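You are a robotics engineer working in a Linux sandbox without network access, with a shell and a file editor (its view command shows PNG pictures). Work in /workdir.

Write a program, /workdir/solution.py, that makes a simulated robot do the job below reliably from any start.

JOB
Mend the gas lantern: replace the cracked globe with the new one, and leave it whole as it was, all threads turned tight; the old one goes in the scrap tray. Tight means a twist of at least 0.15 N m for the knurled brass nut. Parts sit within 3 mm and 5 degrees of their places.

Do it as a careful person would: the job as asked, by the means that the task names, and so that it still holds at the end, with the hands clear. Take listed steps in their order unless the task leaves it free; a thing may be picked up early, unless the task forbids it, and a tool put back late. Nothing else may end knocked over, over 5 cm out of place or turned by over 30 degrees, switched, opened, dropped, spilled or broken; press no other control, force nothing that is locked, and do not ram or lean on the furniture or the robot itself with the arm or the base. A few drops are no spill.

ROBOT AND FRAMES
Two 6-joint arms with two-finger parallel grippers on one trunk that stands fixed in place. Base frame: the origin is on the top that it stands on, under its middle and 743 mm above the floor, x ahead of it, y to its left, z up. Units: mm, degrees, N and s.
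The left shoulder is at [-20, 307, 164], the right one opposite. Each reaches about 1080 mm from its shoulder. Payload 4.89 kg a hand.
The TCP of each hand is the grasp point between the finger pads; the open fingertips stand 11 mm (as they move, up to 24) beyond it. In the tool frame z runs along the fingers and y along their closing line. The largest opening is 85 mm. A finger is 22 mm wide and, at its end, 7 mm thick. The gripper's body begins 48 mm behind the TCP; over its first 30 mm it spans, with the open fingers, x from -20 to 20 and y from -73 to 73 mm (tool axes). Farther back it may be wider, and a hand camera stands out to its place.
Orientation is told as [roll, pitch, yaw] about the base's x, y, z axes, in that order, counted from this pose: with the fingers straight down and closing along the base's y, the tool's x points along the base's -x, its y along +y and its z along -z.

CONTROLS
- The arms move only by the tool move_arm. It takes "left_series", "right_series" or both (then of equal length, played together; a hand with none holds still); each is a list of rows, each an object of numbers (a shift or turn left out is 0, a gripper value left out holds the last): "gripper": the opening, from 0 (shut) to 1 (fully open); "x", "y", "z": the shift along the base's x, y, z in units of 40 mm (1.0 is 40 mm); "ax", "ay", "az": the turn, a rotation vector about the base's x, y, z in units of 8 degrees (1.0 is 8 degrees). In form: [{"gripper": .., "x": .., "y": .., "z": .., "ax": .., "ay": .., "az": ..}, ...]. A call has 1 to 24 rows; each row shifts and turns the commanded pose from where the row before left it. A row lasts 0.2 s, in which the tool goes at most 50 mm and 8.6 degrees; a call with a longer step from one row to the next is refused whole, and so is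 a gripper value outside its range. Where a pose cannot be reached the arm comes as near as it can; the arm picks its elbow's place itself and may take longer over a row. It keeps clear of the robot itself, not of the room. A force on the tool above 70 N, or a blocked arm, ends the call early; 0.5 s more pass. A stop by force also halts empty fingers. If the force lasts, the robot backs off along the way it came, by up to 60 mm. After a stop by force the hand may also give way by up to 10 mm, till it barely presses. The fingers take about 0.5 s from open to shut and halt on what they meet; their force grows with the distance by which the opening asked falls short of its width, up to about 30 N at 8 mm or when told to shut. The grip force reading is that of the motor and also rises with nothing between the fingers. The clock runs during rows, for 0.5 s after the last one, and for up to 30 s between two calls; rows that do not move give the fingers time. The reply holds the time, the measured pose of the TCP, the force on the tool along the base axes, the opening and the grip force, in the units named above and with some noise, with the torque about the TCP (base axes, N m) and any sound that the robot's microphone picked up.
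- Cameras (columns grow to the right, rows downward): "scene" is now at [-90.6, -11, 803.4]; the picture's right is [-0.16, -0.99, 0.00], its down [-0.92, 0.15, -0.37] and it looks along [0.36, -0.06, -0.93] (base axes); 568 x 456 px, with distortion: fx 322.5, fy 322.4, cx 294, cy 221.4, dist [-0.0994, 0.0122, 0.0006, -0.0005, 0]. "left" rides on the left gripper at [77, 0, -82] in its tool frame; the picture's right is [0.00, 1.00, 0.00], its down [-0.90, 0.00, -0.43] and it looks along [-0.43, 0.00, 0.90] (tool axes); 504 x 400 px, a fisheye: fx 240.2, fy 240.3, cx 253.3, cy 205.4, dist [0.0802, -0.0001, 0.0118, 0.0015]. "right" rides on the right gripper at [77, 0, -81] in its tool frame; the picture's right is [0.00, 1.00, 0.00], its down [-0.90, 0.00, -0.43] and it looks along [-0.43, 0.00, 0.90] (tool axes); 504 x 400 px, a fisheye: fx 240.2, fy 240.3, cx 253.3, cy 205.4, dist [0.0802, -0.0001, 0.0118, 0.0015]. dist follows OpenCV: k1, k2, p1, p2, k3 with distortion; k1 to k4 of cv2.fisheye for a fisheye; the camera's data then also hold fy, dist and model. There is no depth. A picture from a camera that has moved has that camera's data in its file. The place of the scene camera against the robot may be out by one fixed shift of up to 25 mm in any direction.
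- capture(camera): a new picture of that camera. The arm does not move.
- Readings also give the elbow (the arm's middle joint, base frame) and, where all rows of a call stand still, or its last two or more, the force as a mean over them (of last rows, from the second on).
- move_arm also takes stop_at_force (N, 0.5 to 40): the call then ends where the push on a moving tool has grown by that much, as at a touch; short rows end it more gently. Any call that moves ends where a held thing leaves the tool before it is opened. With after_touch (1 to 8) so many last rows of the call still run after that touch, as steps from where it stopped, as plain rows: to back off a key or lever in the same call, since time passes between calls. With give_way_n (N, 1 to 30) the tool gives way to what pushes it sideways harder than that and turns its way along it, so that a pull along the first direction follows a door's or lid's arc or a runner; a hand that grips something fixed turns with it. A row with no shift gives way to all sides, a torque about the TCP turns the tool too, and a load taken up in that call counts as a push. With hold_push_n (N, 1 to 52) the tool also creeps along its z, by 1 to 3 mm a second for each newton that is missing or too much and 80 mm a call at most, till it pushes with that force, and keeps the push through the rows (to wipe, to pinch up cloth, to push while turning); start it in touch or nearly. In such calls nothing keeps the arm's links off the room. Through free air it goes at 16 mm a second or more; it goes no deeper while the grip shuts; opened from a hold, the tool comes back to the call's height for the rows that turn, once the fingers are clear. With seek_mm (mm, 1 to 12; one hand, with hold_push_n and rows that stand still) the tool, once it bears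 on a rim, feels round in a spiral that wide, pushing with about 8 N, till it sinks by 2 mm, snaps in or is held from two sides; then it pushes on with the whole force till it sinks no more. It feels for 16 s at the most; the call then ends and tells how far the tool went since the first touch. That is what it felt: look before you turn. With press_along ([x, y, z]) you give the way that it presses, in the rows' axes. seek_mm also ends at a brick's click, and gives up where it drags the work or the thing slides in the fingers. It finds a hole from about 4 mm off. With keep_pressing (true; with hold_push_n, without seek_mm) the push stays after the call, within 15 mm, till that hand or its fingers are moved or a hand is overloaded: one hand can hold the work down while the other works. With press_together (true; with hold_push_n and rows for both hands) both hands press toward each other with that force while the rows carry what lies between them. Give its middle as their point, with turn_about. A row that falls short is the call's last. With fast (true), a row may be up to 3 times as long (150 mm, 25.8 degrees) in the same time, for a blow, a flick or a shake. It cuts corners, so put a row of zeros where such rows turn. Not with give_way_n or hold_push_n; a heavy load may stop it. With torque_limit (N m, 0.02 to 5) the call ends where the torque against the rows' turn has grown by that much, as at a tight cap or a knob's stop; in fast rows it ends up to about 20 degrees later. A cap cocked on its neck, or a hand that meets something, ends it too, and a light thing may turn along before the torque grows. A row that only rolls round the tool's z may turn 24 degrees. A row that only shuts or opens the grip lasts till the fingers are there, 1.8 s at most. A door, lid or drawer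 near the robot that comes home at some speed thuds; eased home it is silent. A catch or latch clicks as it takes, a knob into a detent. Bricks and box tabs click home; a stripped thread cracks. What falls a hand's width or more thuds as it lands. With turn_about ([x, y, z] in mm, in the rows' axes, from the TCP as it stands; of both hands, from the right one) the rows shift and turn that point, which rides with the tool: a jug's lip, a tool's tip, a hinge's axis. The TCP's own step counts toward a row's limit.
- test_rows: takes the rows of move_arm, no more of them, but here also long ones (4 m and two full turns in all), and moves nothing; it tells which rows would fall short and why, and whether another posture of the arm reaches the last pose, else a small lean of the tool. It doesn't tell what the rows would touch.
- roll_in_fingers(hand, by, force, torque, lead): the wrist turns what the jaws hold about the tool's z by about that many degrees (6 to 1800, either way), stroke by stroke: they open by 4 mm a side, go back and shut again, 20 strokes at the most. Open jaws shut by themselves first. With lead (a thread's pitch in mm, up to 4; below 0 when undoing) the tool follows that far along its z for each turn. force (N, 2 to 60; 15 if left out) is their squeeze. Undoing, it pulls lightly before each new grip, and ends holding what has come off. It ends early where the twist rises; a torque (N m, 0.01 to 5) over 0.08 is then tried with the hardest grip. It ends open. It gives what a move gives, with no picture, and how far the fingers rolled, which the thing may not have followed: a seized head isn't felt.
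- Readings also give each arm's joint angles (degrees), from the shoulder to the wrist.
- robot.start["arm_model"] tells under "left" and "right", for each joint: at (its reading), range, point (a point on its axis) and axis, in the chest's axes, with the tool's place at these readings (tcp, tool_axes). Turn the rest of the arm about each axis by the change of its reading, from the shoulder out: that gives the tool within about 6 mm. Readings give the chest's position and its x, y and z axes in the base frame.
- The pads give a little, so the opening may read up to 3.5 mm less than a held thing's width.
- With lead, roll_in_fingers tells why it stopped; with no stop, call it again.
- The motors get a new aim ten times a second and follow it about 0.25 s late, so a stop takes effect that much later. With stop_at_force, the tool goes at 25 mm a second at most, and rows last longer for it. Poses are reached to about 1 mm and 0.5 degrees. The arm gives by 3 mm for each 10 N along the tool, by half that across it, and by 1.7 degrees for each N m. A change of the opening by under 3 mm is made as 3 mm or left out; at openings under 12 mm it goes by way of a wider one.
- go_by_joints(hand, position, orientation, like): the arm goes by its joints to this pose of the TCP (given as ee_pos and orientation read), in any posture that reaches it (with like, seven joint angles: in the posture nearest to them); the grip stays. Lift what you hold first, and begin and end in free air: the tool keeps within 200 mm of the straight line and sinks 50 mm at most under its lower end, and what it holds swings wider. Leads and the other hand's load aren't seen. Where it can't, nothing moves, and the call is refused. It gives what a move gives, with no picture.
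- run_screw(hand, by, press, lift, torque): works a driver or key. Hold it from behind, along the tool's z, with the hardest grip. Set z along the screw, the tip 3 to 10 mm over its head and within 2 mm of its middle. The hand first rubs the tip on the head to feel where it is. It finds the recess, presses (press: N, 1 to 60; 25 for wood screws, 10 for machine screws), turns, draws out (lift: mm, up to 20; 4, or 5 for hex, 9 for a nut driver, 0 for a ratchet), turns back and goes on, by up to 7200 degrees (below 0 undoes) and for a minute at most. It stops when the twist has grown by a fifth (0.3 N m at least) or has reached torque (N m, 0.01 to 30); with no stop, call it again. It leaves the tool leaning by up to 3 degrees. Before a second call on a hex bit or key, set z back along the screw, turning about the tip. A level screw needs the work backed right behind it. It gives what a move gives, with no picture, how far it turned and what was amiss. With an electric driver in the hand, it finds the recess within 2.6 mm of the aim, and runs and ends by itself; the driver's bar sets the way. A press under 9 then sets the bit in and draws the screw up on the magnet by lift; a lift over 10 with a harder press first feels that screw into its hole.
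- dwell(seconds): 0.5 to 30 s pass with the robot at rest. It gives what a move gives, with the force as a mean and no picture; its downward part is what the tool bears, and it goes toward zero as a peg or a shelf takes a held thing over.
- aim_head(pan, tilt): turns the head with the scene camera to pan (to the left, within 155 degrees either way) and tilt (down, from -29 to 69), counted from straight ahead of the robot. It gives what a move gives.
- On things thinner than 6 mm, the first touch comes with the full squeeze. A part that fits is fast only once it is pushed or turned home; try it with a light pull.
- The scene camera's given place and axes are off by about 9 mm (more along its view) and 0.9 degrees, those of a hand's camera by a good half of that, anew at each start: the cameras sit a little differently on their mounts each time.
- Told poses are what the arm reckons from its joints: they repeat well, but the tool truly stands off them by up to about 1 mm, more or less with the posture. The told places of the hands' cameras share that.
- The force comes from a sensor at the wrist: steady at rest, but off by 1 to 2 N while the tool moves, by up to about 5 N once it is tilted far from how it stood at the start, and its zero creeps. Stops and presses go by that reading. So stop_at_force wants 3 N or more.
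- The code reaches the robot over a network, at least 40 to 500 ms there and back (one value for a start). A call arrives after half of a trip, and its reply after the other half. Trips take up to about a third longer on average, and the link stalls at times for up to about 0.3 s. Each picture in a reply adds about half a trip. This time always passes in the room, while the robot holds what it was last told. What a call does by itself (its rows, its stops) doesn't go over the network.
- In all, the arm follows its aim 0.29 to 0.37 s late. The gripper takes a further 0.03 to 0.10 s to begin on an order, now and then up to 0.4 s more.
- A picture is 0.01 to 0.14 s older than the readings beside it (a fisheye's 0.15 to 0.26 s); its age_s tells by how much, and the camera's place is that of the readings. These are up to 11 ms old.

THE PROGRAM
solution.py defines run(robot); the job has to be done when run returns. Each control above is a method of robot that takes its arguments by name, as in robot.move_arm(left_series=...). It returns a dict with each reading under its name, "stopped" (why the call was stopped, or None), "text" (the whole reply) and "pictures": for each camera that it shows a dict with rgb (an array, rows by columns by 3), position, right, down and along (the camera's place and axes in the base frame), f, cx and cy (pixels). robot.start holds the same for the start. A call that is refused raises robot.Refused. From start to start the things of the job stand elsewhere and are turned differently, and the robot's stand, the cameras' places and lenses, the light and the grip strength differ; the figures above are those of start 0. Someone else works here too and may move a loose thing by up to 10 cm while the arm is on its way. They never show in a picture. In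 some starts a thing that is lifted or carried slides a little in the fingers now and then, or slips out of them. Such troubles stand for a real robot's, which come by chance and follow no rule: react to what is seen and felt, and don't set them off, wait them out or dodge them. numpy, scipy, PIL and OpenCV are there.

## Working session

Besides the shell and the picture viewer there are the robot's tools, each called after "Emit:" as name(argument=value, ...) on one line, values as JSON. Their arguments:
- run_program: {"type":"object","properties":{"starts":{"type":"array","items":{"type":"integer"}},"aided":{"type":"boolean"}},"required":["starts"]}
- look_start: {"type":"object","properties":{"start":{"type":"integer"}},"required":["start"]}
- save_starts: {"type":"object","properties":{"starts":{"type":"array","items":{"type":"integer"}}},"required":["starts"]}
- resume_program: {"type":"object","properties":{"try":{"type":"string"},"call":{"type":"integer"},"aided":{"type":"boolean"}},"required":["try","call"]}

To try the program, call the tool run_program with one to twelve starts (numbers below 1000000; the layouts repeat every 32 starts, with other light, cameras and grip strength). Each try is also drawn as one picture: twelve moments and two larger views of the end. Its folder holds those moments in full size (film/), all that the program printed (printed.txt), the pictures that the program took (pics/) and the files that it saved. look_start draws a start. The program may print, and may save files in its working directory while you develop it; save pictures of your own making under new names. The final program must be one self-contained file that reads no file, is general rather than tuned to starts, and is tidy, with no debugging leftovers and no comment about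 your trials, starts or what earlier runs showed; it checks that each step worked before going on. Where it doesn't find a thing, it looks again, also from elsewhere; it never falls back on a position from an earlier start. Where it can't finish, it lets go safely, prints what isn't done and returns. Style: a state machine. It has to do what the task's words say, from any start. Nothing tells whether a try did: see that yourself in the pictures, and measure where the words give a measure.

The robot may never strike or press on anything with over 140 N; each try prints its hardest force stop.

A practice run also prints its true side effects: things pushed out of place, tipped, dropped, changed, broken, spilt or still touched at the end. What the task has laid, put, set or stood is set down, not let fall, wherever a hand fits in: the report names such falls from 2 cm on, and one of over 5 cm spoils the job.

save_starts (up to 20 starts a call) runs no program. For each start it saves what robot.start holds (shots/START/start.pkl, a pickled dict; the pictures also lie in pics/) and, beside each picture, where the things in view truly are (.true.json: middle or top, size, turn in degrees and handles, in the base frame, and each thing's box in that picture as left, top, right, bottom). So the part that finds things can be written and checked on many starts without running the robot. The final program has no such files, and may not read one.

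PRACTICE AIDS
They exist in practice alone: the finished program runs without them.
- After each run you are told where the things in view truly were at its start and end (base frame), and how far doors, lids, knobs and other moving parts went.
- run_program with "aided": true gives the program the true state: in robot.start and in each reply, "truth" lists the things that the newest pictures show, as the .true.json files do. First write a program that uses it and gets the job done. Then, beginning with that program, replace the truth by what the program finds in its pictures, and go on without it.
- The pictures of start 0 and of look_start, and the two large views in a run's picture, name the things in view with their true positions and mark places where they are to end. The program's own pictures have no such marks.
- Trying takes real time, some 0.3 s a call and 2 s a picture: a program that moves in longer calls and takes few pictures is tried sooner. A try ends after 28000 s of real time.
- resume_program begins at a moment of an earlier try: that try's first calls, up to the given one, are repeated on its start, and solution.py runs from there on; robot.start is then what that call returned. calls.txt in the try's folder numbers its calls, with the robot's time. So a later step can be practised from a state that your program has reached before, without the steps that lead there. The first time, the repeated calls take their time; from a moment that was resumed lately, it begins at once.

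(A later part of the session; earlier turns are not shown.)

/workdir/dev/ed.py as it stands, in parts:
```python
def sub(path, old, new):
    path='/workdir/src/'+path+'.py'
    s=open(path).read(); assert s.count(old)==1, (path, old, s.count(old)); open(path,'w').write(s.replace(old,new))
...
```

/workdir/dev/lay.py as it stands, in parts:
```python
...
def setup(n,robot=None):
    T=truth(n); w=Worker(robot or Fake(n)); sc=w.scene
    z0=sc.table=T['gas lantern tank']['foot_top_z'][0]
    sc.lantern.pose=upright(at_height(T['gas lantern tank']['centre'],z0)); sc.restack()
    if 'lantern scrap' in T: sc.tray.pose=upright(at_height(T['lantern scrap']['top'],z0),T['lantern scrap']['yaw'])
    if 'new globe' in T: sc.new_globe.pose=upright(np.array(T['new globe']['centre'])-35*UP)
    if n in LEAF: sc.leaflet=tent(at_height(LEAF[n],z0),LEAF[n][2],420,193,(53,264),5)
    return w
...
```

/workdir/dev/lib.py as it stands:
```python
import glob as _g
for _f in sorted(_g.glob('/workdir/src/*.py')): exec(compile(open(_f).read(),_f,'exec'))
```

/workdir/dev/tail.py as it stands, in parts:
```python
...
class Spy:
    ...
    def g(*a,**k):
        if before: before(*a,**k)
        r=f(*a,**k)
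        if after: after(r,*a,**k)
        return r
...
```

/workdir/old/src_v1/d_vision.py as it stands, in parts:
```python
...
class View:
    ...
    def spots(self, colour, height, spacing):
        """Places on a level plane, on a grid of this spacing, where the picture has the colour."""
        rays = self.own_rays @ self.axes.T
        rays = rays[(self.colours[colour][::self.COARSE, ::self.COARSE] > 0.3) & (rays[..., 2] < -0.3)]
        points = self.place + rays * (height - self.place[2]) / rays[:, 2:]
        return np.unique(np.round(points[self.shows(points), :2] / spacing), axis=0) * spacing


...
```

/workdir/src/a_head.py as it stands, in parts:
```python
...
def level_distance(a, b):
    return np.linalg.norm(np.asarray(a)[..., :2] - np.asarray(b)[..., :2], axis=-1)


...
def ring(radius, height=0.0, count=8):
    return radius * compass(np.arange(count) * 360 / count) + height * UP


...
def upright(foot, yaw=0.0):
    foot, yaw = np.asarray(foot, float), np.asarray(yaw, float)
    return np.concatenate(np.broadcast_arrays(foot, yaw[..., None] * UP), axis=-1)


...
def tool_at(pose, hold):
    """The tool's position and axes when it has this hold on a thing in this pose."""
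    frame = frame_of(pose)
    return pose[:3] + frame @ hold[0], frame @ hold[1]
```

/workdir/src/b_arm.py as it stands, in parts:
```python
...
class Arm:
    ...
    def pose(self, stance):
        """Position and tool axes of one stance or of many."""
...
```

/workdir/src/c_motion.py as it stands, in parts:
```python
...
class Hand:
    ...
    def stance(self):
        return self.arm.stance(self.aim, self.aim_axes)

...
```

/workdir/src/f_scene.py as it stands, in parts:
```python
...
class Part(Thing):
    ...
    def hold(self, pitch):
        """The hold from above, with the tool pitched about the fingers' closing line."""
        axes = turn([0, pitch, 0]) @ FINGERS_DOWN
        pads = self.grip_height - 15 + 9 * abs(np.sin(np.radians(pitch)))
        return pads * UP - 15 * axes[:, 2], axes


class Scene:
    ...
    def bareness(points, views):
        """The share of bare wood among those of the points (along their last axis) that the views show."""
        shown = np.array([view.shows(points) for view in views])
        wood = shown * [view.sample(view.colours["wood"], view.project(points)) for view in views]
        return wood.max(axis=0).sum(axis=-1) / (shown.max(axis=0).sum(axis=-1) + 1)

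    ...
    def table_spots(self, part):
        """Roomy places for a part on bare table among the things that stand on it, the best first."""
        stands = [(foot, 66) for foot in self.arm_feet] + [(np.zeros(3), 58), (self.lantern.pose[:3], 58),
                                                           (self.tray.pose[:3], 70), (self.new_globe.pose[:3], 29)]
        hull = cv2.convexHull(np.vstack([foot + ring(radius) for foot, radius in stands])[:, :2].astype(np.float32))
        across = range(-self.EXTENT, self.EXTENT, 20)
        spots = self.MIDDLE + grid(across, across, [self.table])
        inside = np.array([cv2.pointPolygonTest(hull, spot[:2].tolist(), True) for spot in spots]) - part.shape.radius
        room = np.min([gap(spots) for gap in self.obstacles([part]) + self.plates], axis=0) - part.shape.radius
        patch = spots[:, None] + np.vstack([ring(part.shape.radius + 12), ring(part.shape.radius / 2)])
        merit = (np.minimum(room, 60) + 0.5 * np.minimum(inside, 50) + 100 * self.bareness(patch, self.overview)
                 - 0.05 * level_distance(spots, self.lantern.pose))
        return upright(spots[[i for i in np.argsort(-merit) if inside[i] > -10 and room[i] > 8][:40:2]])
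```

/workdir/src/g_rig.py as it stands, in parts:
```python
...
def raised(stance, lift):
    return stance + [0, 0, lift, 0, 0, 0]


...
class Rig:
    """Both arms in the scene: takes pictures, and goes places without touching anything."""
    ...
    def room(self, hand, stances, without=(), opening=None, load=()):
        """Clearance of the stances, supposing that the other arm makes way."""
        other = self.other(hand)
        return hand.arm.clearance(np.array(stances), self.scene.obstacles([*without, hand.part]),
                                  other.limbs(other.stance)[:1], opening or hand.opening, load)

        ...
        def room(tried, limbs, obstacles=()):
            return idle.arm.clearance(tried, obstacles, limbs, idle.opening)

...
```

```bash
cd /workdir && cat src/d_vision.py src/e_things.py; cat dev/t22.py; cat dev/ed.py; cat build
```

```text
# ------------------------------------------------------------------- vision

def ramp(value, low, high):
    return np.clip((value - low) / (high - low), 0, 1)


def fingertip_depth(opening):
    return 24.6 - 13.6 * (opening / FULL_OPENING) ** 2


def gripper_boxes(position, axes, opening):
    """Boxes (middle, axes, half sizes) round the fingers and the palm."""
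    tip, inner = fingertip_depth(opening), opening / 2
    spans = [(11, inner, inner + 8, tip - 20, tip), (11, inner, inner + 14, tip - 40, tip - 20),
             (14, inner, inner + 30, tip - 60, tip - 40), (19, inner / 2 + 8, inner + 32, -78, tip - 50),
             (14, 0, 45, -78, -50)]
    return [(position + axes @ [0, side * (y0 + y1) / 2, (z0 + z1) / 2], axes,
             np.array([x, (y1 - y0) / 2, (z1 - z0) / 2]))
            for x, y0, y1, z0, z1 in spans for side in (1, -1)]


class View:
    """A picture of a hand's fisheye camera. mount is the hand's correction of the camera's pose."""

    COARSE = 2

    def __init__(self, picture, mount):
        self.mount = mount
        self.told_place = np.array(picture["position"], float)
        self.told_axes = np.column_stack([picture[key] for key in ("right", "down", "along")])
        self.focal = np.array([picture["f"], picture["fy"]])
        self.centre = np.array([picture["cx"], picture["cy"]])
        self.distortion = np.r_[np.array(picture["dist"])[::-1], 1.0]
        self.raw = picture["rgb"]
        self.grain = self._grain()
        self.colours = self._colours()
        rows, columns = np.mgrid[:self.raw.shape[0]:self.COARSE, :self.raw.shape[1]:self.COARSE]
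        self.own_rays = self._own_rays(np.stack([columns, rows], axis=-1)).astype(np.float32)
        self.free_depth = np.where(self.own_rays[..., 2] > 0.48, 1e4, 0).astype(np.float32)

    @property
    def rgb(self):
        return cv2.GaussianBlur(self.raw.astype(np.float32), (0, 0), 0.7)

    @property
    def slopes(self):
        return [cv2.Scharr(self.rgb, -1, dx, 1 - dx, scale=1 / 32) for dx in (1, 0)]

    def _grain(self):
        """The edges' direction at each pixel as a doubled angle, near 1 long at a clear edge."""
        dx, dy = self.slopes
        xx, yy, xy = (cv2.GaussianBlur(dot(a, b), (0, 0), 1.1) for a, b in ((dx, dx), (dy, dy), (dx, dy)))
        return np.dstack([xx - yy, 2 * xy]) / (xx + yy + 30)[..., None]

    def _colours(self):
        """Maps from 0 to 1 of the colours that matter, some of them judged against the table's wood."""
        red, green, blue = np.moveaxis(np.log(self.rgb + 8), -1, 0)
        tints = np.dstack([red - green, green - blue, np.maximum(red, green)])
        desk = self.sample(tints, self.project(grid(range(-100, 500, 15), range(-400, 400, 15), [0])))
        warm = (desk[:, 0] + desk[:, 1] > 0.25) & (desk[:, 0] < 0.6)
        redder, yellower, lighter = np.moveaxis(tints - np.median(desk[warm | ~warm.any()], axis=0), -1, 0)
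        return {"blue": ramp(green - red, 0.05, 0.25) * ramp(blue - green, 0, 0.12),
                "red": ramp(red - green, 0.55, 0.85),
                "brass": ramp(yellower, 0.08, 0.3) * ramp(red - green, 0.8, 0.6),
                "pale": (ramp(redder + yellower, -0.03, -0.18) * ramp(blue - red, 0.4, 0.2)
                         * ramp(lighter, -1.0, -0.6)),
                "wood": ramp(np.hypot(redder, yellower), 0.3, 0.15) * ramp(lighter, -0.7, -0.4),
                "shade": cv2.GaussianBlur(self.rgb[..., 0], (0, 0), 2.0)}

    def _bend(self, angle):
        return angle * np.polyval(self.distortion, angle ** 2)

    def _own_rays(self, pixels):
        flat = (pixels - self.centre) / self.focal
        angles = np.linspace(0, 1.5, 300)
        angle = np.interp(np.linalg.norm(flat, axis=-1, keepdims=True), self._bend(angles), angles)
        return np.concatenate([unit(flat) * np.sin(angle), np.cos(angle)], axis=-1)

    @property
    def place(self):
        return self.told_place + self.told_axes @ self.mount[:3]

    @property
    def axes(self):
        return self.told_axes @ turn(self.mount[3:])

    def project(self, points):
        own = (points - self.place) @ self.axes
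        aside = np.hypot(own[..., 0], own[..., 1]) + 1e-9
        scale = self._bend(np.minimum(np.arctan2(aside, own[..., 2]), 1.5)) / aside
        return self.centre + self.focal * own[..., :2] * scale[..., None]

    def normals(self, points, ahead):
        """Pixels of points on a curve and the curve's normals there; ahead lies a little farther along."""
        pixels = self.project(points)
        return pixels, unit(self.project(ahead) - pixels)[..., ::-1] * [1, -1]

    @staticmethod
    def sample(image, pixels, mode=cv2.INTER_LINEAR):
        flat = pixels.reshape(-1, 2).astype(np.float32)
        table = np.resize(flat, (len(flat) // 1024 + 1, 1024, 2))
        values = cv2.remap(image, table, None, mode).reshape(table.shape[0] * 1024, -1)
        return values[:len(flat)].reshape(pixels.shape[:-1] + image.shape[2:])

    def shows(self, points, pixels=None):
        pixels = self.project(points) if pixels is None else pixels
        free = self.sample(self.free_depth, pixels / self.COARSE, cv2.INTER_NEAREST)
        return free > np.linalg.norm(points - self.place, axis=-1)

    def hide_box(self, middle, axes, half):
        """Mark what lies behind this box as not shown."""
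        rays = (self.own_rays @ (self.axes.T @ axes) + 1e-9).astype(np.float32)
        centre, spread = ((middle - self.place) @ axes).astype(np.float32) / rays, np.abs(np.float32(half) / rays)
        near = np.maximum.reduce(np.moveaxis(centre - spread, -1, 0).copy())
        far = np.minimum.reduce(np.moveaxis(centre + spread, -1, 0).copy())
        np.minimum(self.free_depth, near, out=self.free_depth, where=(near < far) & (near > 0))

    def hide_capsule(self, a, b, radius):
        middle, way = np.add(a, b) / 2, np.subtract(b, a)
        aside = unit(np.cross(way, middle - self.place))
        self.hide_box(middle, np.column_stack([unit(way), aside, np.cross(unit(way), aside)]),
                      np.array([np.linalg.norm(way) / 2 + 0.8 * radius, radius, 0.7 * radius]))

    def behind(self, things):
        """A copy of the view in which what lies behind these round things is not shown."""
        view = copy.copy(self)
        for thing in things:
            rings = [to_base(thing.pose, ring(radius + 2, height, 24)) for radius, height in thing.shape.profile]
            for band in map(np.vstack, zip(rings, rings[1:])):
                outline = cv2.convexHull(np.int32(self.project(band) / self.COARSE + 0.5))
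                depth = float(np.linalg.norm(band - self.place, axis=1).min())
                view.free_depth = np.minimum(view.free_depth, cv2.fillConvexPoly(view.free_depth.copy(), outline, depth))
        return view


def eyes_of(view, poses):
    """The camera's place in the frame of each pose."""
    return np.einsum("nij,ni->nj", frame_of(poses), view.place - poses[:, :3])


class Shape:
    """How a thing looks: patches of its colour, and an outline that subclasses give."""

    def __init__(self, colour, patches):
        self.colour, self.patches = colour, patches

    def hides(self, points, eyes):
        return np.zeros((len(eyes), points.shape[1]), bool)

    def project_patches(self, view, poses):
        points = to_base(poses, self.patches)
        pixels = view.project(points)
        return pixels, view.shows(points, pixels) & ~self.hides(self.patches[None], eyes_of(view, poses))

    def face_match(self, views, poses):
        """For each pose, how well the thing's face has its colour (0 to 1)."""
        total, count = 0.0, 0.1 * len(self.patches)
        for view in views:
            pixels, shown = self.project_patches(view, poses)
            total = total + dot(view.sample(view.colours[self.colour], pixels), shown)
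            count = count + shown.sum(axis=1)
        return total / count

    def edge_match(self, views, poses):
        """For each pose, how well the pictures' edges run along the thing's outline (up to 1)."""
        total, count = 0.0, 0.0
        for view in views:
            own, tangents, real = self.outline(eyes_of(view, poses), spacing=3.0)
            points = to_base(poses, own)
            pixels, normals = view.normals(points, to_base(poses, own + 0.1 * tangents))
            nx, ny = np.moveaxis(normals, -1, 0)
            grain = view.sample(view.grain, pixels)
            shown = real & view.shows(points, pixels)
            total = total + dot(grain[..., 0] * (nx * nx - ny * ny) + grain[..., 1] * 2 * nx * ny, shown)
            count = count + shown.sum(axis=1) + 0.2 * real.sum(axis=1) / len(views)
        return total / count

    def match(self, views, poses):
        return self.edge_match(views, poses) * (0.4 + 0.6 * self.face_match(views, poses))


class Round(Shape):
    """A thing turned about its axis.

    profile: corners (radius, height, 1 where it shows as a line) from foot to top.
    painted: rings (radius, height) on which it has its colour.
    glass: its lines show on the far side too.
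    """

    def __init__(self, colour, profile, painted, glass=False):
        super().__init__(colour, np.vstack([ring(radius, height) for radius, height in painted]))
        self.profile, self.marked = np.array(profile, float)[:, :2], np.array(profile)[:, 2] > 0
        self.radius, self.height = self.profile.max(axis=0)
        self.glass = glass

    def outline(self, eyes, spacing):
        """Edge points in the thing's frame, their tangents, and which of them each eye sees."""
        away, facing = np.hypot(eyes[:, :1], eyes[:, 1:2]) + 1e-6, bearing(eyes)[:, None]
        slants = np.vstack([[1, 0], np.diff(self.profile, axis=0), [-1, 0]])
        points, tangents, real = [], [], []
        for (radius, height), marked, below, above in zip(self.profile, self.marked, slants, slants[1:]):
            angles = np.linspace(0, 360, int(8 + 12 * np.sqrt(radius) / spacing), endpoint=False)
            sight = away * np.cos(np.radians(angles)) - radius, eyes[:, 2:] - height
            lower, upper = (dh * sight[0] - dr * sight[1] > 0 for dr, dh in (below, above))
            points.append(radius * compass(facing + angles) + height * UP)
            tangents.append(compass(facing + angles + 90))
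            real.append(lower | upper | self.glass if marked else lower ^ upper)
            dr, dh = above
            if 4 < dh < 75 and dr <= 0.1 * dh:
                graze = (radius + dr / dh * sight[1]) / away
                count = int(1 + 3 * np.sqrt(dh) / spacing)
                share = np.tile((np.arange(count) + 0.5) / count, 2)[:, None]
                outward = compass(facing + np.degrees(np.arccos(np.clip(graze, -1, 1))) * np.repeat([1, -1], count))
                points.append((radius + share * dr) * outward + (height + share * dh) * UP)
                tangents.append(unit(dr * outward + dh * UP))
                real.append(np.repeat(np.abs(graze) < 0.8, 2 * count, axis=1))
        points = np.hstack(points)
        return points, np.hstack(tangents), np.hstack(real) & (self.glass or ~self.hides(points, eyes))

    def hides(self, points, eyes, margin=-0.15):
        """Which points lie behind the thing, as seen from the eyes above it."""
        sight = eyes[:, None] - points
        drift = sight[..., :2] / np.maximum(sight[..., 2:], 1.0)
        hidden = np.zeros(sight.shape[:2], bool)
        for radius, height in self.profile:
            rise = height - points[..., 2]
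            crossing = points[..., :2] + rise[..., None] * drift
            hidden |= (rise > 0.1) & (np.hypot(crossing[..., 0], crossing[..., 1]) < radius + margin)
        return hidden


class Flat(Shape):
    """A rectangle, given by its corners; shares places patches on it."""

    def __init__(self, colour, corners, shares):
        self.corners = np.array(corners, float)
        super().__init__(colour, self.corners[0] + shares @ (self.corners[[1, 3]] - self.corners[0]))

    def outline(self, eyes, spacing):
        sides = np.roll(self.corners, -1, axis=0) - self.corners
        shares = np.linspace(0.1, 0.9, int(36 / spacing))[:, None, None]
        points = (self.corners + shares * sides).reshape(1, -1, 3)
        return points, unit(sides + 0 * shares).reshape(1, -1, 3), np.ones((len(eyes), points.shape[1]), bool)


class Print(Flat):
    """A printed sheet, known by where it has ink and where bare paper."""

    def __init__(self, corners, size, ink, paper):
        super().__init__("pale", corners, np.vstack([ink, paper]) / size)
        self.pattern = np.r_[np.zeros(len(ink)), np.ones(len(paper))]

    def hides(self, points, eyes):
        front = unit(np.cross(*(self.corners[[1, 3]] - self.corners[0])))
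        return np.repeat(unit(eyes - self.corners.mean(axis=0)) @ front[:, None] < 0.2, points.shape[1], axis=1)

    def face_match(self, views, poses):
        total, count = 0.0, 0.6
        for view in views:
            pixels, shown = self.project_patches(view, poses)
            share, paper = shown / (shown.sum(axis=1, keepdims=True) + 1e-6), shown * self.pattern
            seen, printed = (shown * (values - dot(values, share)[:, None])
                             for values in (view.sample(view.colours["shade"], pixels), self.pattern))
            likeness = dot(seen, unit(printed)) / np.sqrt(dot(seen, seen) + 100 * shown.sum(axis=1) + 1)
            paleness = dot(view.sample(view.colours[self.colour], pixels), paper) / (paper.sum(axis=1) + 1)
            weight = dot(printed, printed) / (len(self.pattern) * self.pattern.var())
            total, count = total + weight * likeness * (0.4 + 0.6 * paleness), count + weight
        return total / count

    def match(self, views, poses):
        return self.face_match(views, poses) + 0.3 * self.edge_match(views, poses)


def find_edges(view, shape, pose, reach):
    """Outline points (in the thing's frame) with the nearest clear edge to each, within reach pixels."""
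    own, tangents, real = (part[0] for part in shape.outline(eyes_of(view, pose[None]), spacing=1.0))
    shown = real & view.shows(to_base(pose, own))
    own, tangents = own[shown], tangents[shown]
    pixels, normals = view.normals(to_base(pose, own), to_base(pose, own + 0.1 * tangents))
    along = normals[:, ::-1] * [-1, 1]
    steps = np.arange(-reach - 0.5, reach + 0.6, 0.5)
    probes = (pixels[:, None] + steps[:, None] * normals[:, None]
              + np.array([-1.2, 0, 1.2])[:, None, None, None] * along[:, None])
    slope = np.stack([view.sample(image, probes, cv2.INTER_CUBIC).mean(axis=0) for image in view.slopes], axis=-1)
    strength, skew = (np.linalg.norm(dot(slope, way[:, None, None]), axis=-1) for way in (normals, along))
    before, here, after = strength[:, :-2], strength[:, 1:-1], strength[:, 2:]
    clarity = here / (here + 6) * ((here > before) & (here >= after) & (here > 2.5 * skew[:, 1:-1] + 1.5))
    best = np.arange(len(own)), np.argmax(clarity * np.exp(-0.5 * (steps[1:-1] / reach) ** 2), axis=1)
    offset = steps[1:-1] + 0.25 * (after - before) / np.maximum(2 * here - before - after, 1e-6)
    return own, pixels + np.clip(offset[best], -reach, reach)[:, None] * normals, normals, clarity[best]


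def refine(views, shape, guess, spread, mount_spread=None, reaches=(4, 3, 2, 2, 1.5, 1.5)):
    """Fit a pose to the edges in the views; spread says how far off the guess may be.

    With mount_spread, the mount that the views share is fitted too.
    """
    mount = views[0].mount
    spread = np.r_[spread, [] if mount_spread is None else mount_spread]
    prior = np.r_[guess, np.zeros(6)][:len(spread)]
    values = np.r_[guess, mount][:len(spread)]

    def misses(values):
        mount[:len(values) - 6] = values[6:]
        return np.concatenate([dot(view.project(to_base(values[:6], own)) - pixels, normals)
                               for view, (own, pixels, normals, _) in zip(views, edges)])

    for reach in reaches:
        edges = [find_edges(view, shape, values[:6], reach) for view in views]
        clarity = np.concatenate([found[3] for found in edges])
        slopes = np.column_stack([misses(values + step) - misses(values) for step in 0.01 * np.eye(len(values))]) * 100
        for _ in range(4):
            miss = misses(values)
            weighted = slopes.T * clarity / (1 + (3 * miss / reach) ** 2)
            values = values - np.linalg.solve(weighted @ slopes + np.diag(spread ** -2.0),
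                                              weighted @ miss + (values - prior) / spread ** 2)
    return values[:6]


def best_of(poses, rate, views, count):
    scores = np.concatenate([rate(views, batch) for batch in np.array_split(poses, 1 + len(poses) // 500)])
    return poses[np.argsort(-scores)[:count]]


def search(views, shape, poses, play, spread):
    """The pose that fits best, near one of these, and its score.

    play: how far the truth may lie from the nearest of the poses.
    spread: how far the last fit to the edges may move it.
    """
    poses = best_of(poses, shape.face_match, views, 4000)
    scatter = np.random.default_rng(0).uniform(-1, 1, (4, 20, 16, 6))
    scatter[:, :, 0] = 0
    for offsets, scale in zip(scatter, (1, 0.7, 0.45, 0.25)):
        poses = best_of(poses, shape.match, views, 20)
        poses = (poses[:, None] + scale * offsets[:len(poses)] * play).reshape(-1, 6)
    pose = best_of(poses, shape.match, views, 1)[0]
    if spread is not None:
        pose = refine(views, shape, pose, spread)
    return pose, shape.match(views, pose[None])[0]


# ------------------------------------------------------- things of the job

GLOBE_SEAT, HOOD_SEAT, NUT_TIGHT, NUT_LOOSE, ROD_TOP = 98.0, 160.0, 202.0, 208.0, 214.0
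THREAD_PITCH, MOST_TURNING = 1.0, 11 * 360.0
RUNNING_TORQUE, TIGHT_TORQUE = 0.12, 0.21
TRAY_WIDTH, TRAY_HEIGHT, TRAY_FLOOR, BOARD = 138.0, 28.0, 4.0, 6.0

NUT_PROFILE = [(14.2, 1.2, 0), (14.3, 12, 0), (13.8, 15.6, 1), (11.85, 18.1, 1)]
HOOD_PROFILE = [(47.3, 1, 0), (47.5, 3.1, 0), (29.7, 16.2, 1), (19.5, 22.4, 0), (18.7, 42, 1), (3.9, 42, 1)]
GLOBE_PROFILE = [(25.7, 0.5, 1), (29, 0.5, 0), (28.9, 59.5, 1), (28.8, 70, 1), (25.7, 70, 1)]
TANK_PROFILE = [(58, 0.5, 0), (58.3, 11, 1), (58.3, 28, 1), (58, 38, 0), (50, 53, 0), (28, 62, 0),
                (34, 98, 0), (34.2, 105, 1), (31, 105, 1)]
ROD_TIP = [(3, 212.8, 0), (2, 214, 1)]

NUT = Round("brass", NUT_PROFILE, [(4, 18.1), (10, 18.1), (14.5, 8)])
HOOD = Round("blue", HOOD_PROFILE, [(42, 8), (25, 20), (12, 42)])
GLOBE = Round("pale", GLOBE_PROFILE, [(27.3, 70), (29, 50), (29, 20)], glass=True)
TRAY = Flat("red", [(-70, -70, 23), (70, -70, 23), (70, 70, 23), (-70, 70, 23)],
            grid(np.linspace(0.06, 0.94, 5), np.linspace(0.06, 0.94, 5)))
LEAFLET = Print([(-210, -96, 0), (210, -96, 0), (210, 53, 264), (-210, 53, 264)], (420, 300),
                ink=[(317, 63), (377, 63), (332, 37), (362, 37), (332, 89), (362, 89), (198, 38), (222, 38),
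                     (211, 100), (66, 163), (86, 163), (345, 221), (75, 77), (50, 285), (110, 285), (170, 285)],
                paper=np.vstack([grid((25, 140, 270), (25, 80, 160, 215)), grid((250, 320, 390), [287]),
                                 grid((110, 305, 395), (175, 205))]))


def lifted(profile, rise):
    return [(radius, height + rise, marked) for radius, height, marked in profile]


def lantern_shape(with_hood, nut_height):
    """The lantern at a stage of the work; nut_height is None while the nut is off."""
    painted = [(55, 45), (45, 56), (42, HOOD_SEAT + 8), (25, HOOD_SEAT + 20)]
    if not with_hood:
        return Round("blue", TANK_PROFILE + [(3, 105, 0), (3, 158, 0)] + ROD_TIP, painted[:2])
    hooded = TANK_PROFILE + lifted(HOOD_PROFILE, HOOD_SEAT)
    if nut_height is None:
        return Round("blue", hooded + [(3, NUT_TIGHT, 0)] + ROD_TIP, painted)
    return Round("blue", hooded[:-1] + lifted(NUT_PROFILE, max(nut_height, NUT_TIGHT)), painted)
from dv import *
def scene_of(run):
    fs=sorted(glob.glob(f'/workdir/runs/{run}/v*pkl')); late=load([f for f in fs if 'NUT_ASIDE' in f][0]); sc=late.sc
    V=[load(f) for f in fs if 'LOOK_ROUND' in f or 'CALIB' in f]
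    L=open(f'/workdir/runs/{run}/calls.log').read().split('\n')
    log=[l for l in L if 'MOUNT' in l][1]; mount=np.array(log.split('[')[1].split(']')[0].split(),float)
    V=[v for v in V if v.d['hand']==V[-1].d['hand']]
    for v in V: v.mount=mount
    lf=[l for l in L if 'LEAF' in l][-1]; sc.leaflet=tent(np.array(lf.split('[')[1].split(']')[0].split(),float),float(lf.split(']')[1].split()[0]),420,193,(53,264),5)
    sc.overview=V; return sc
def topmap(run):
    sc=scene_of(run); V=sc.overview
    P=grid(np.arange(560,-200,-2.5),np.arange(560,-560,-2.5),[sc.table]).reshape(304,448,3)
    sh=np.array([v.shows(P) for v in V]); rgb=np.array([v.sample(v.raw,v.project(P)) for v in V]).astype(float); rgb[~sh]=np.nan
    im=np.nan_to_num(np.nanmedian(rgb,axis=0))[...,::-1].astype(np.uint8).copy()
    b=sc.bareness(P[:,:,None].repeat(1,2),V)*2
    im2=(np.dstack([b,b,b])*255).clip(0,255).astype(np.uint8); im2[~sh.any(0)]=(120,0,0)
    px=lambda p:(int((560-p[1])/2.5),int((560-p[0])/2.5))
    for part,c in((sc.nut,(0,0,255)),(sc.hood,(255,0,0))):
        S=sc.table_spots(part)
        for i,s in enumerate(S[:8]):
            for I in (im,im2): cv2.circle(I,px(s),int(part.shape.radius/2.5) if i<2 else 2,c,1)
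        sc.mounted.pop(part,None); part.pose=S[0]
    cv2.putText(im,run,(3,14),0,0.45,(0,255,255),1)
    return [im,im2]
if __name__=='__main__':
    import warnings; warnings.simplefilter('ignore')
    show(sum([topmap(r) for r in sys.argv[1:]],[]),4)
def sub(path, old, new):
    path='/workdir/src/'+path+'.py'
    s=open(path).read(); assert s.count(old)==1, (path, old, s.count(old)); open(path,'w').write(s.replace(old,new))
def cut(path, start, end, new=''):
    path='/workdir/src/'+path+'.py'
    s=open(path).read(); i=s.index(start); j=len(s) if end is None else s.index(end,i); open(path,'w').write(s[:i]+new+s[j:]); return s[i:j]
#!/bin/bash
cd /workdir; cat src/*.py > solution.py
for x in "$@"; do cat dev/$x.py >> solution.py; done
python -c "import ast;ast.parse(open('solution.py').read())" && wc -l solution.py
```

```bash
cd /workdir && cp -r src old/src_v3 && cd dev && python - <<'E'
from ed import *
sub('f_scene','''        """Roomy places for a part on bare table among the things that stand on it, the best first."""''','''        """Roomy places for a part on bare table among the things, off the new globe's board, the best first."""''')
sub('f_scene','''        patch = spots[:, None] + np.vstack([ring(part.shape.radius + 12), ring(part.shape.radius / 2)])
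        merit = (np.minimum(room, 60) + 0.5 * np.minimum(inside, 50) + 100 * self.bareness(patch, self.overview)
                 - 0.05 * level_distance(spots, self.lantern.pose))
''','''        patch = spots[:, None] + np.vstack([ring(part.shape.radius + extra, count=16) for extra in (-8, 8, 24)])
        merit = (np.minimum(room, 60) + 0.5 * np.minimum(inside, 50) + 200 * self.bareness(patch, self.overview)
                 + 0.5 * np.minimum(level_distance(spots, self.new_globe.pose) - part.shape.radius, 150)
                 - 0.05 * level_distance(spots, self.lantern.pose))
''')
E
cd /workdir && ./build tail && cd dev && python t22.py 019_start10 019_start12 019_start45 019_start0 019_start11 019_start20; ls ../runs | tail -15
```

```text
1853 solution.py
018_start32
018_start64
018_start96
019_start0
019_start10
019_start11
019_start12
019_start14
019_start15
019_start16
019_start20
019_start27
019_start30
019_start45
019_start8
```

View /workdir/tmp/m1.png

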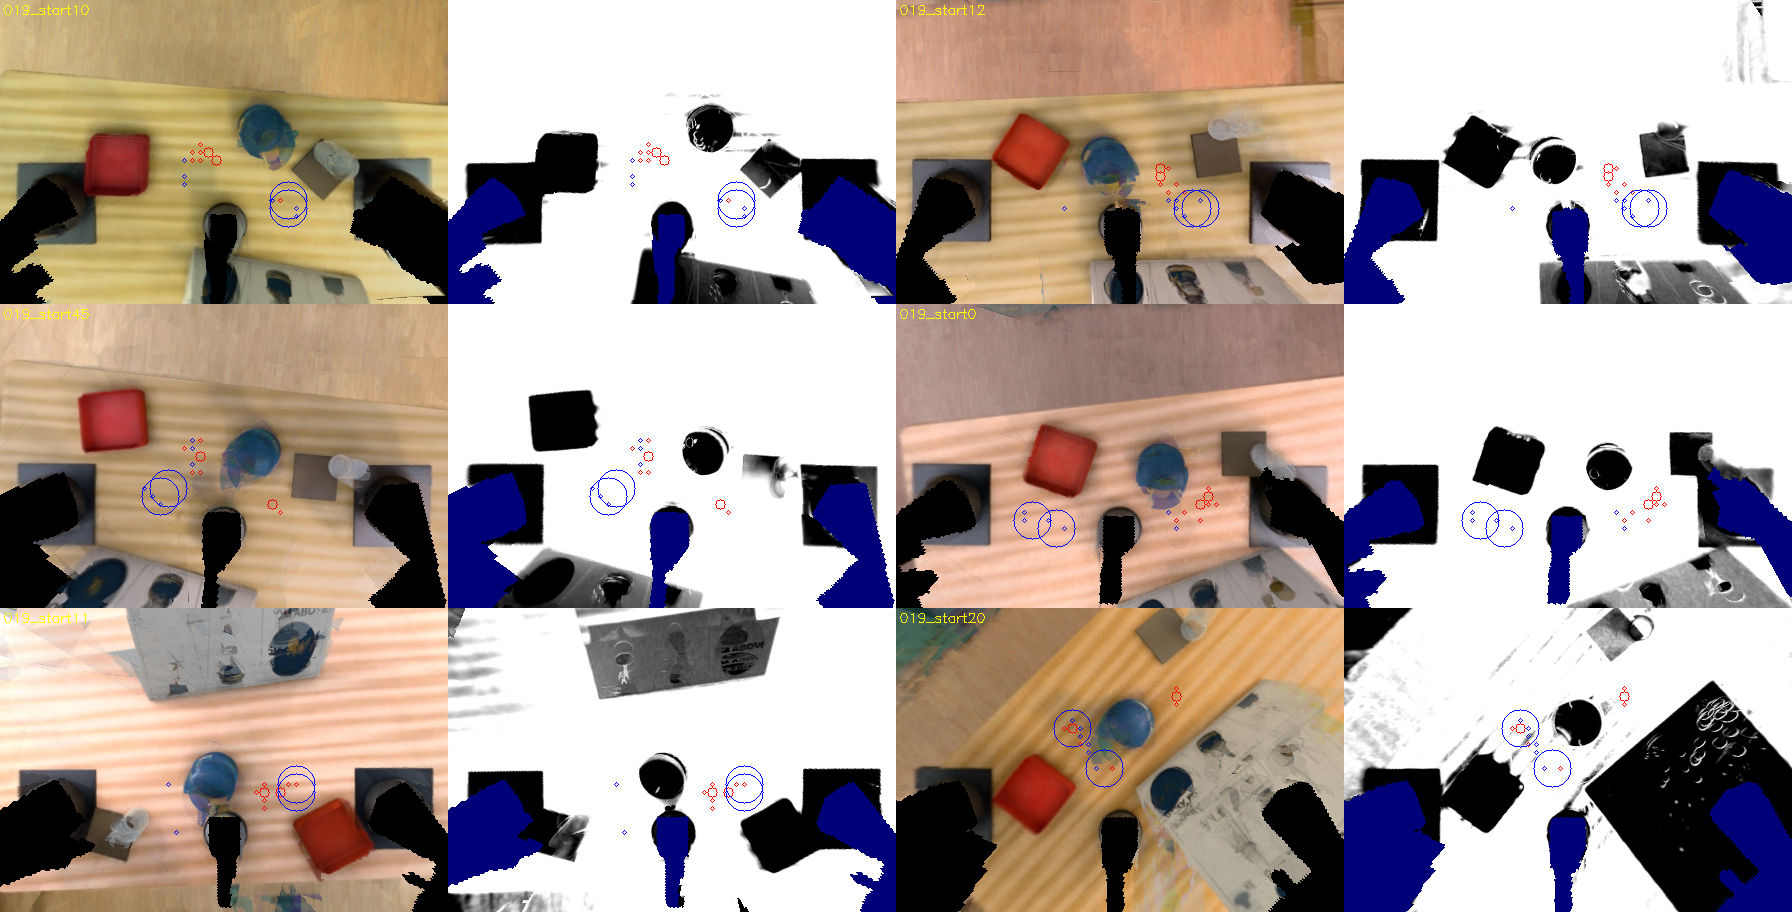

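```bash
cd /workdir && cat dev/fake.py; cat dev/tail.py; grep -n "Setback\|nut took" runs/019_start45/printed.txt
```

```text
from lay import *
class Sim(Fake):
    def __init__(s,n,seed=None):
        super().__init__(n); s.st={h:dict(p=np.array(s.start[h+'_ee_pos']),a=FINGERS_DOWN.copy(),w=85.) for h in('left','right')}; s.t=0; s.held=None; s.nut=202.; s.log=[]; s.rng=None if seed is None else np.random.default_rng(seed); s.parks=0
    def reply(s,stopped=None,f=0,tq=0):
        r={'stopped':stopped,'t':s.t}
        for h,d in s.st.items():
            r.update({h+'_ee_pos':d['p'].copy(),h+'_orientation':Rotation.from_matrix(d['a']@FINGERS_DOWN).as_euler('xyz',degrees=True),h+'_gripper_width':d['w'],h+'_wrist_force':[0,0,f],h+'_torque':[0,0,tq]})
        return r
    def dwell(s,seconds): s.t+=seconds; return s.reply()
    def test_rows(s,**k):
        assert 1<=len(list(k.values())[0])<=24; return {}
    def move_arm(s,stop_at_force=None,torque_limit=None,**k):
        h='left' if 'left_series' in k else 'right'; d=s.st[h]; sc=s.sc; s.t+=.8
        for r in k[h+'_series']:
            s.t+=.2; v=np.array([r[c] for c in 'xyz'])*40; w=np.array([r['a'+c] for c in 'xyz'])*8
            assert np.linalg.norm(v)<=50 and np.linalg.norm(w)<=(24 if abs(unit(w)@d['a'][:,2])>.999 else 8.6),(v,w)
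            p=d['p']+v; a=turn(w)@d['a']
            if 'gripper' in r:
                s.held=None; d['w']=r['gripper']*85
                for part in sc.parts:
                    if np.linalg.norm(s.T[part][:3]+part.grip_height*UP-p)<14 and d['w']<part.width and d['w']>0: d['w']=part.width; s.held=(h,part,hold_of(s.T[part],p,a))
            d['p'],d['a']=p,a
            if s.held and s.held[0]==h:
                _,part,hold=s.held
                if part is sc.nut and level_distance(p,s.T[sc.lantern])<3 and abs(w[2])>3 and s.T[part][2]<s.z0+210:
                    s.nut=np.clip(s.nut+w[2]/360,201.9,208)
                    if s.nut<202 and torque_limit: return s.reply('torque')
                if part is sc.nut and s.nut<208: s.T[part][2]=s.z0+s.nut; continue
                F=a@hold[1].T; P=s.T[part]=pose_of(p-F@hold[0],F)
                floor=s.z0+(part.seat if level_distance(P,s.T[sc.lantern])<5 else 4 if level_distance(P,s.T[sc.tray])<45 else 0)
                if P[2]<floor:
                    if stop_at_force: d['p'][2]+=floor-P[2]
                    P[2]=floor
                    if stop_at_force: return s.reply('touch')
            elif stop_at_force and d['w']==0 and p[2]<s.z0+244.1: p[2]=s.z0+244.1; return s.reply('touch')
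        return s.reply(f=-5*(s.nut<208 and bool(s.held)),tq=.3*(s.nut<202 and bool(s.held)))
class V:
    place=np.zeros(3); mount=None; colours={'wood':0}
    def shows(s,p): return np.ones(p.shape[:-1])
    def sample(s,a,p): return np.ones(p.shape[:-1])
    def project(s,p): return p
def trial(n,seed=None):
    R=Sim(n,seed); ref=setup(n).scene; job=Job(R); sc=R.sc=job.scene; R.z0=ref.table; rig=job.rig
    R.T={a:b.pose.copy() for a,b in zip(sc.things,ref.things)}; moved=set()
    def look(hand,tare=True):
        hand.rest(); R.t+=.5
        if hand.part: hand.part.pose=hand.held_pose
        return V()
    def locate(t,views,anywhere=False):
        if R.rng and t not in moved and t in(sc.nut,sc.hood,sc.new_globe,sc.tray) and job.step.name.startswith(('FIT','SCRAP')) and R.T[t][2]<50:
            moved.add(t); r=90 if t is sc.tray else t.shape.radius
            for _ in range(50):
                p=R.T[t][:3]+R.rng.uniform(50,100)*compass(R.rng.uniform(0,360))
                if min(o(p) for o in sc.obstacles([t])+[pillar(h.arm.shoulder,85,0) for h in rig.hands])>r+3: R.T[t][:3]=p; R.log.append(f'mv-{t.name[:3]}{p[:2].astype(int)}'); break
        t.pose=R.T[t].copy(); t.lost=False; sc.mounted.pop(t,None)
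        if t.pose[2]>50: sc.mounted[t]=t.seat
        sc.restack(); return True
    rig.look=look; sc.locate=locate; sc.spot_lantern=sc.fit_mount=lambda v:locate(sc.lantern,v)
    def leaf(v,margin):
        if n in LEAF: sc.leaflet=tent(at_height(LEAF[n],R.z0),LEAF[n][2],420,193,(53,264),margin)
    sc.spot_leaflet=leaf
    for p in sc.parts: p.ranged=lambda pose,*a:pose; p.fit=lambda *a,p=p,**k:(R.T[p].copy(),1)
    f=job.worker.lift
    def lift(hand,part): R.log.append('%s:%s%d'%(part.name[:3],hand.name[0],round(angle_between(hand.axes[:,2],-UP)))); f(hand,part)
    job.worker.lift=lift; g=rig.slip_past
    def slip(h,st): ok=g(h,st); R.log.append(h.name[0].upper() if ok else 'x'); return ok
    rig.slip_past=slip
    tr=rig.travel; R.room=[]
    def travel(h,st,*a):
        ok=tr(h,st,*a)
        if ok:
            wo=[t for t in sc.things if t.pose is not None and level_distance(t.pose,h.arm.pose(st[-1])[0])<40]
            r=rig.room(h,st,wo).min()
            if r<20: R.log.append('<%d>'%r)
        return ok
    rig.travel=travel
    import builtins,lib; lib.print=lambda m:R.log.append('['+m+']') if not m.startswith('The ') and 'has moved' not in m else None
    t=time.time(); job.run(); print(n,seed,'%ds cpu%d'%(R.t,time.time()-t),'yaw%d'%R.T[sc.hood][5],' '.join(R.log)[:420],flush=True)
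if __name__=='__main__':
    for a in sys.argv[2:]: trial(int(a),None if sys.argv[1]=='-' else int(sys.argv[1])*100+int(a))


import pickle, time
NAMES={'lantern':'gas lantern tank','nut':'knurled brass nut','hood':'lantern hood','cracked globe':'cracked globe','new globe':'new globe','scrap tray':'lantern scrap'}
HT={'lantern':214,'nut':18,'hood':42,'cracked globe':70,'new globe':70,'scrap tray':8}
np.set_printoptions(precision=1,suppress=True,linewidth=200)
class Spy:
    def __init__(s,r):
        s.r=r; s.start=r.start; s.Refused=r.Refused; s.T={}; s.n=0; s.log=open('calls.log','w'); s.t=0; s.k=0; s.note(r.start,'start')
    def say(s,*a): print('#',s.n,*a,file=s.log,flush=True)
    def note(s,rep,name):
        ch=[]; s.t=rep.get('t',s.t)
        for t in rep.get('truth') or []:
            o=s.T.get(t['name']); c=t.get('centre',t.get('top'))
            if o is None or np.abs(np.subtract(o.get('centre',o.get('top')),c)).max()>0 or o.get('tilt')!=t.get('tilt') or o.get('yaw')!=t.get('yaw'): ch.append((t['name'].split()[-2][:3]+t['name'].split()[-1],[int(v) for v in c],t.get('yaw'),t.get('tilt')))
            s.T[t['name']]=t
        ex=[x for x in rep['text'].split('\n') if not x.startswith(('left_','right_','left joints','right joints','chest','head','t:'))]
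        [print('!!',s.n,x[:70]) for x in ex if ('leant' in x or 'sound' in x or 'heard' in x or 'out of reach' in x) and s.k<3 and not setattr(s,'k',s.k+1)]
        h='left' if 'left' in name else 'right'
        print(s.n,name,rep.get('t'),*[rep.get(h+'_'+k) for k in('ee_pos','orientation','wrist_force','torque','gripper_width')] if 'move' in name else '',ch,ex,file=s.log,flush=True)
    def __getattr__(s,name):
        def f(**kw):
            rep=getattr(s.r,name)(**kw); s.n+=1; s.note(rep,name+' '+' '.join(k if 'series' in k else f'{k}={v}' for k,v in kw.items()))
            if name=='capture': s.pic=rep['pictures'][kw['camera']]
            return rep
        return f
def spy_on(obj,name,after=None,before=None):
    f=getattr(obj,name)
    def g(*a,**k):
        if before: before(*a,**k)
        r=f(*a,**k)
        if after: after(r,*a,**k)
        return r
    setattr(obj,name,g)
def extra(job,R): pass
def run(robot):
    R=Spy(robot); job=Job(R); sc=job.scene; t0=time.time()
    def err(thing,pose):
        t=R.T.get(NAMES[thing.name])
        return pose[:3] if t is None else pose[:3]+HT[thing.name]/2*axis_of(pose)-t.get('centre',t.get('top'))
    def saved(v,hand,**k):
        pickle.dump(dict(pic=R.pic,hand=hand.name,position=hand.position,axes=hand.axes,opening=hand.opening,truth=dict(R.T),tag=job.step.name,mount=hand.mount.copy(),free=v.free_depth.astype(np.float16),table=sc.table,shoulders=sc.arm_feet,poses={t.name:t.pose for t in sc.things},mounted={p.name:h for p,h in sc.mounted.items()},held=hand.part and hand.part.name),open(f'v{R.n:03d}_{job.step.name}.pkl','wb'))
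    spy_on(job.rig,'look',saved)
    for t in sc.things:
        spy_on(t,'fit',lambda r,views,centre,radius,*a,t=t,**k:R.say('FIT',job.step.name,t.name.replace(' ','_'),'r%d'%radius,'v%d'%len(views),'%.2f'%r[1],*err(t,r[0]).round(1),'tilt %.1f'%np.hypot(*r[0][3:5]),R.T.get(NAMES[t.name],{}).get('tilt')))
    spy_on(sc,'spot_lantern',lambda r,v:R.say('SPOT',r,r and err(sc.lantern,sc.lantern.pose)))
    spy_on(sc,'fit_mount',lambda r,v:R.say('MOUNT',v[0].mount,err(sc.lantern,sc.lantern.pose),'table %.1f'%sc.table,*['%.2f'%sc.lantern.shape.match([x],sc.lantern.pose[None])[0] for x in v]))
    G=globals(); old_tent=tent
    def tent2(*a): R.say('LEAF',a[0],round(a[1]),R.T.get('lantern leaflet',{}).get('centre')); return old_tent(*a)
    G['tent']=tent2
    spy_on(job.rig,'travel',lambda r,h,st,*a:R.say('TRAVEL',h.name,r,st[0]))
    spy_on(job.rig,'slip_past',lambda r,h,st:r and R.say('SLIP',h.name,r,st))
    used=[]
    spy_on(job.worker,'lift',before=lambda h,p:used.append('%s%d'%(h.name[0],round(angle_between(h.axes[:,2],-UP)))))
    for s in list(State)[:-1]: spy_on(job,s.name.lower(),before=lambda s=s:R.say('STATE',s.name,R.t))
    extra(job,R)
    job.run(); print(*used,'%ds'%R.t)
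1:Setback in trying to find the scrap tray and the new globe: no hand can take the new globe to its place.
2:Setback in trying to find the scrap tray and the new globe: no hand can take the new globe to its place.
3:Setback in trying to find the scrap tray and the new globe: no hand can take the new globe to its place.
4:Setback in trying to fit the new globe: the lantern is no longer in its place.
5:Setback in trying to fit the new globe: the lantern is no longer in its place.
6:The nut took 0.29 N m and is 0.2 mm from its first height.
```

```bash
cd /workdir/dev && cat lay.py | head -40; cat > t30.py <<'E'
from lay import *
for n in range(32):
    rig=setup(n); sc=rig.scene; g=sc.new_globe; Rig.LEAST_ROOM=-300
    out=[]
    for h in rig.hands:
        o=[]
        for pitch in (0,15,-15,30,-30,45,-45):
            spins=np.arange(-180,180,15)
            st=np.array([h.arm.stance(*tool_at(g.pose,tool_at(upright(np.zeros(3),s),g.hold(pitch)))) for s in spins])
            rooms=np.min([rig.room(h,raised(st,k*55),[g],g.opening) for k in(0,.5,1)],axis=0)
            o.append(int(rooms[np.abs(st[:,3])<170].max()))
        out.append(o)
    if max(max(o[:1]) for o in out)<15: print(n,g.pose[:2].round(),out)
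E
OMP_NUM_THREADS=1 python t30.py
```

```text
from lib import *
import pickle,json,glob,sys,time
np.set_printoptions(precision=1,suppress=True,linewidth=200)
LEAF={0:(-201,-227,111),1:(-213,-164,103),2:(-247,-97,78),3:(-248,68,83),4:(-172,26,98),5:(-245,16,79),6:(461,103,-65),7:(234,297,52),8:(-247,-126,65),9:(-215,-181,80),10:(-190,-109,78),11:(453,-9,-82),12:(-180,-140,91),13:(-200,139,74),14:(-175,-21,100),15:(-251,84,95),16:(-206,117,100),20:(173,-260,130),27:(-234,-62,85)}
def truth(n):
    T={}
    for k in (n,n+32):
        for f in glob.glob(f'/workdir/shots/{k}/pics/*.true.json'):
            for t in json.load(open(f))['things']: T.setdefault(t['name'],t)
    for f in glob.glob(f'/workdir/runs/0[01][019]_start{n}/v01[01]*pkl')[:1]:
        for k,t in pickle.load(open(f,'rb'))['truth'].items(): T.setdefault(k,t)
    return T
class Fake:
    class Refused(Exception): pass
    def __init__(s,n): s.start=pickle.load(open(f'/workdir/shots/{n}/start.pkl','rb'))
def setup(n,robot=None):
    T=truth(n); w=Worker(robot or Fake(n)); sc=w.scene
    z0=sc.table=T['gas lantern tank']['foot_top_z'][0]
    sc.lantern.pose=upright(at_height(T['gas lantern tank']['centre'],z0)); sc.restack()
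    if 'lantern scrap' in T: sc.tray.pose=upright(at_height(T['lantern scrap']['top'],z0),T['lantern scrap']['yaw'])
    if 'new globe' in T: sc.new_globe.pose=upright(np.array(T['new globe']['centre'])-35*UP)
    if n in LEAF: sc.leaflet=tent(at_height(LEAF[n],z0),LEAF[n][2],420,193,(53,264),5)
    return w
if __name__=='__main__':
  for n in range(32):
    try: w=setup(n)
    except KeyError as e: print(n,'no',e); continue
    sc=w.scene; out='%2d L%s'%(n,sc.lantern.pose[:2].astype(int))
    for h in w.rig.hands:
        out+=' | %4d %4d %3d'%w.rig.free_arc(h,(230,275,400),85)
        for p in (sc.old_globe.pose,None if sc.tray.pose is None else sc.tray_spots()[0],sc.new_globe.pose):
            part=sc.new_globe if p is sc.new_globe.pose else sc.old_globe
            out+='   ? ' if p is None else ' %2d/%2d'%(len(w.rig.options(h,part,p,part.hold(0))),sum(len(w.rig.options(h,part,p,part.hold(q))) for q in (15,-15,30,-30)))
    print(out)Traceback (most recent call last):
  File "/workdir/dev/t30.py", line 5, in <module>
    for h in rig.hands:
             ^^^^^^^^^
AttributeError: 'Worker' object has no attribute 'hands'
```

```bash
cd /workdir/dev && sed -i 's/rig=setup(n);/rig=setup(n).rig;/' t30.py && cat lib.py | head -5; OMP_NUM_THREADS=1 python t30.py; grep -n "new_globe" ../runs/019_start45/calls.log | head -30 | cut -c1-150
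```

```text
import glob as _g
for _f in sorted(_g.glob('/workdir/src/*.py')): exec(compile(open(_f).read(),_f,'exec'))
0 [ 188. -352.] [[11, -8, 54, 27, 40, 38, 38], [-200, -92, -69, 16, 24, 44, 44]]
9 [ 157. -331.] [[-28, -43, 40, -15, 31, 28, 28], [-200, -134, -125, -21, -12, 6, 6]]
13 [ 157. -292.] [[-11, -10, -10, -11, -11, -5, -5], [-146, -38, -5, 44, 52, 55, 55]]
88:# 62 FIT FIND_THINGS new_globe r520 v10 0.65 -0.9 0.6 0.3 tilt 10.7 10
98:# 69 FIT FIND_THINGS new_globe r12 v1 0.58 -0.1 -0.0 2.2 tilt 12.6 10
99:# 69 FIT FIND_THINGS new_globe r130 v1 0.59 -0.0 -0.3 0.9 tilt 12.6 10
109:# 75 FIT FIND_THINGS new_globe r12 v1 0.46 2.9 -1.3 -5.5 tilt 12.4 10
110:# 75 FIT FIND_THINGS new_globe r130 v1 0.46 2.6 -1.2 -4.9 tilt 12.4 10
120:# 81 FIT FIND_THINGS new_globe r12 v1 0.44 3.1 2.0 -6.3 tilt 10.2 10
121:# 81 FIT FIND_THINGS new_globe r130 v1 0.47 0.7 1.2 -4.4 tilt 9.8 10
303:# 218 FIT FIT_GLOBE new_globe r12 v1 0.66 -0.1 0.1 0.5 tilt 9.3 10
304:# 218 FIT FIT_GLOBE new_globe r130 v1 0.66 -0.1 0.2 0.4 tilt 9.3 10
309:# 222 FIT FIT_GLOBE new_globe r12 v1 0.66 0.1 0.5 0.1 tilt 9.3 10
310:# 222 FIT FIT_GLOBE new_globe r130 v1 0.66 0.1 0.5 0.1 tilt 9.3 10
315:# 226 FIT FIT_GLOBE new_globe r3 v1 0.64 0.7 0.3 0.3 tilt 9.5 10
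320:# 230 FIT FIT_GLOBE new_globe r3 v1 0.63 0.4 0.6 0.1 tilt 9.4 10
326:# 234 FIT FIT_GLOBE new_globe r3 v1 0.54 -0.3 0.5 -0.5 tilt 0.3 0
345:# 244 FIT FIT_GLOBE new_globe r3 v1 0.51 0.8 0.1 -0.1 tilt 0.4 0
364:# 254 FIT FIT_GLOBE new_globe r3 v1 0.58 -0.0 0.4 0.2 tilt 0.3 0
372:# 261 FIT FIT_GLOBE new_globe r12 v1 0.52 -0.6 -0.3 10.0 tilt 2.8 0
373:# 261 FIT FIT_GLOBE new_globe r130 v1 0.55 1.2 1.4 0.5 tilt 3.1 0
380:# 266 FIT FIT_GLOBE new_globe r12 v1 0.55 -0.1 0.6 -0.2 tilt 0.1 0
381:# 266 FIT FIT_GLOBE new_globe r130 v1 0.55 -0.1 0.6 -0.2 tilt 0.1 0
386:# 270 FIT FIT_GLOBE new_globe r12 v1 0.50 -0.0 0.7 -0.3 tilt 0.2 0
387:# 270 FIT FIT_GLOBE new_globe r130 v1 0.50 -0.0 0.7 -0.3 tilt 0.2 0
392:# 274 FIT FIT_GLOBE new_globe r3 v1 0.47 0.4 -0.1 -0.4 tilt 0.1 0
397:# 278 FIT FIT_GLOBE new_globe r3 v1 0.47 0.1 0.6 0.2 tilt 0.2 0
403:# 282 FIT FIT_GLOBE new_globe r3 v1 0.44 -0.3 0.2 0.0 tilt 0.1 0
414:# 290 FIT FIT_GLOBE new_globe r12 v1 0.14 -22.8 7.1 -93.0 tilt 16.9 0
415:# 290 FIT FIT_GLOBE new_globe r130 v1 0.33 34.6 29.6 -98.0 tilt 11.8 0
416:# 290 FIT FIT_GLOBE new_globe r2 v1 0.53 0.4 0.4 0.7 tilt 0.0 0
```

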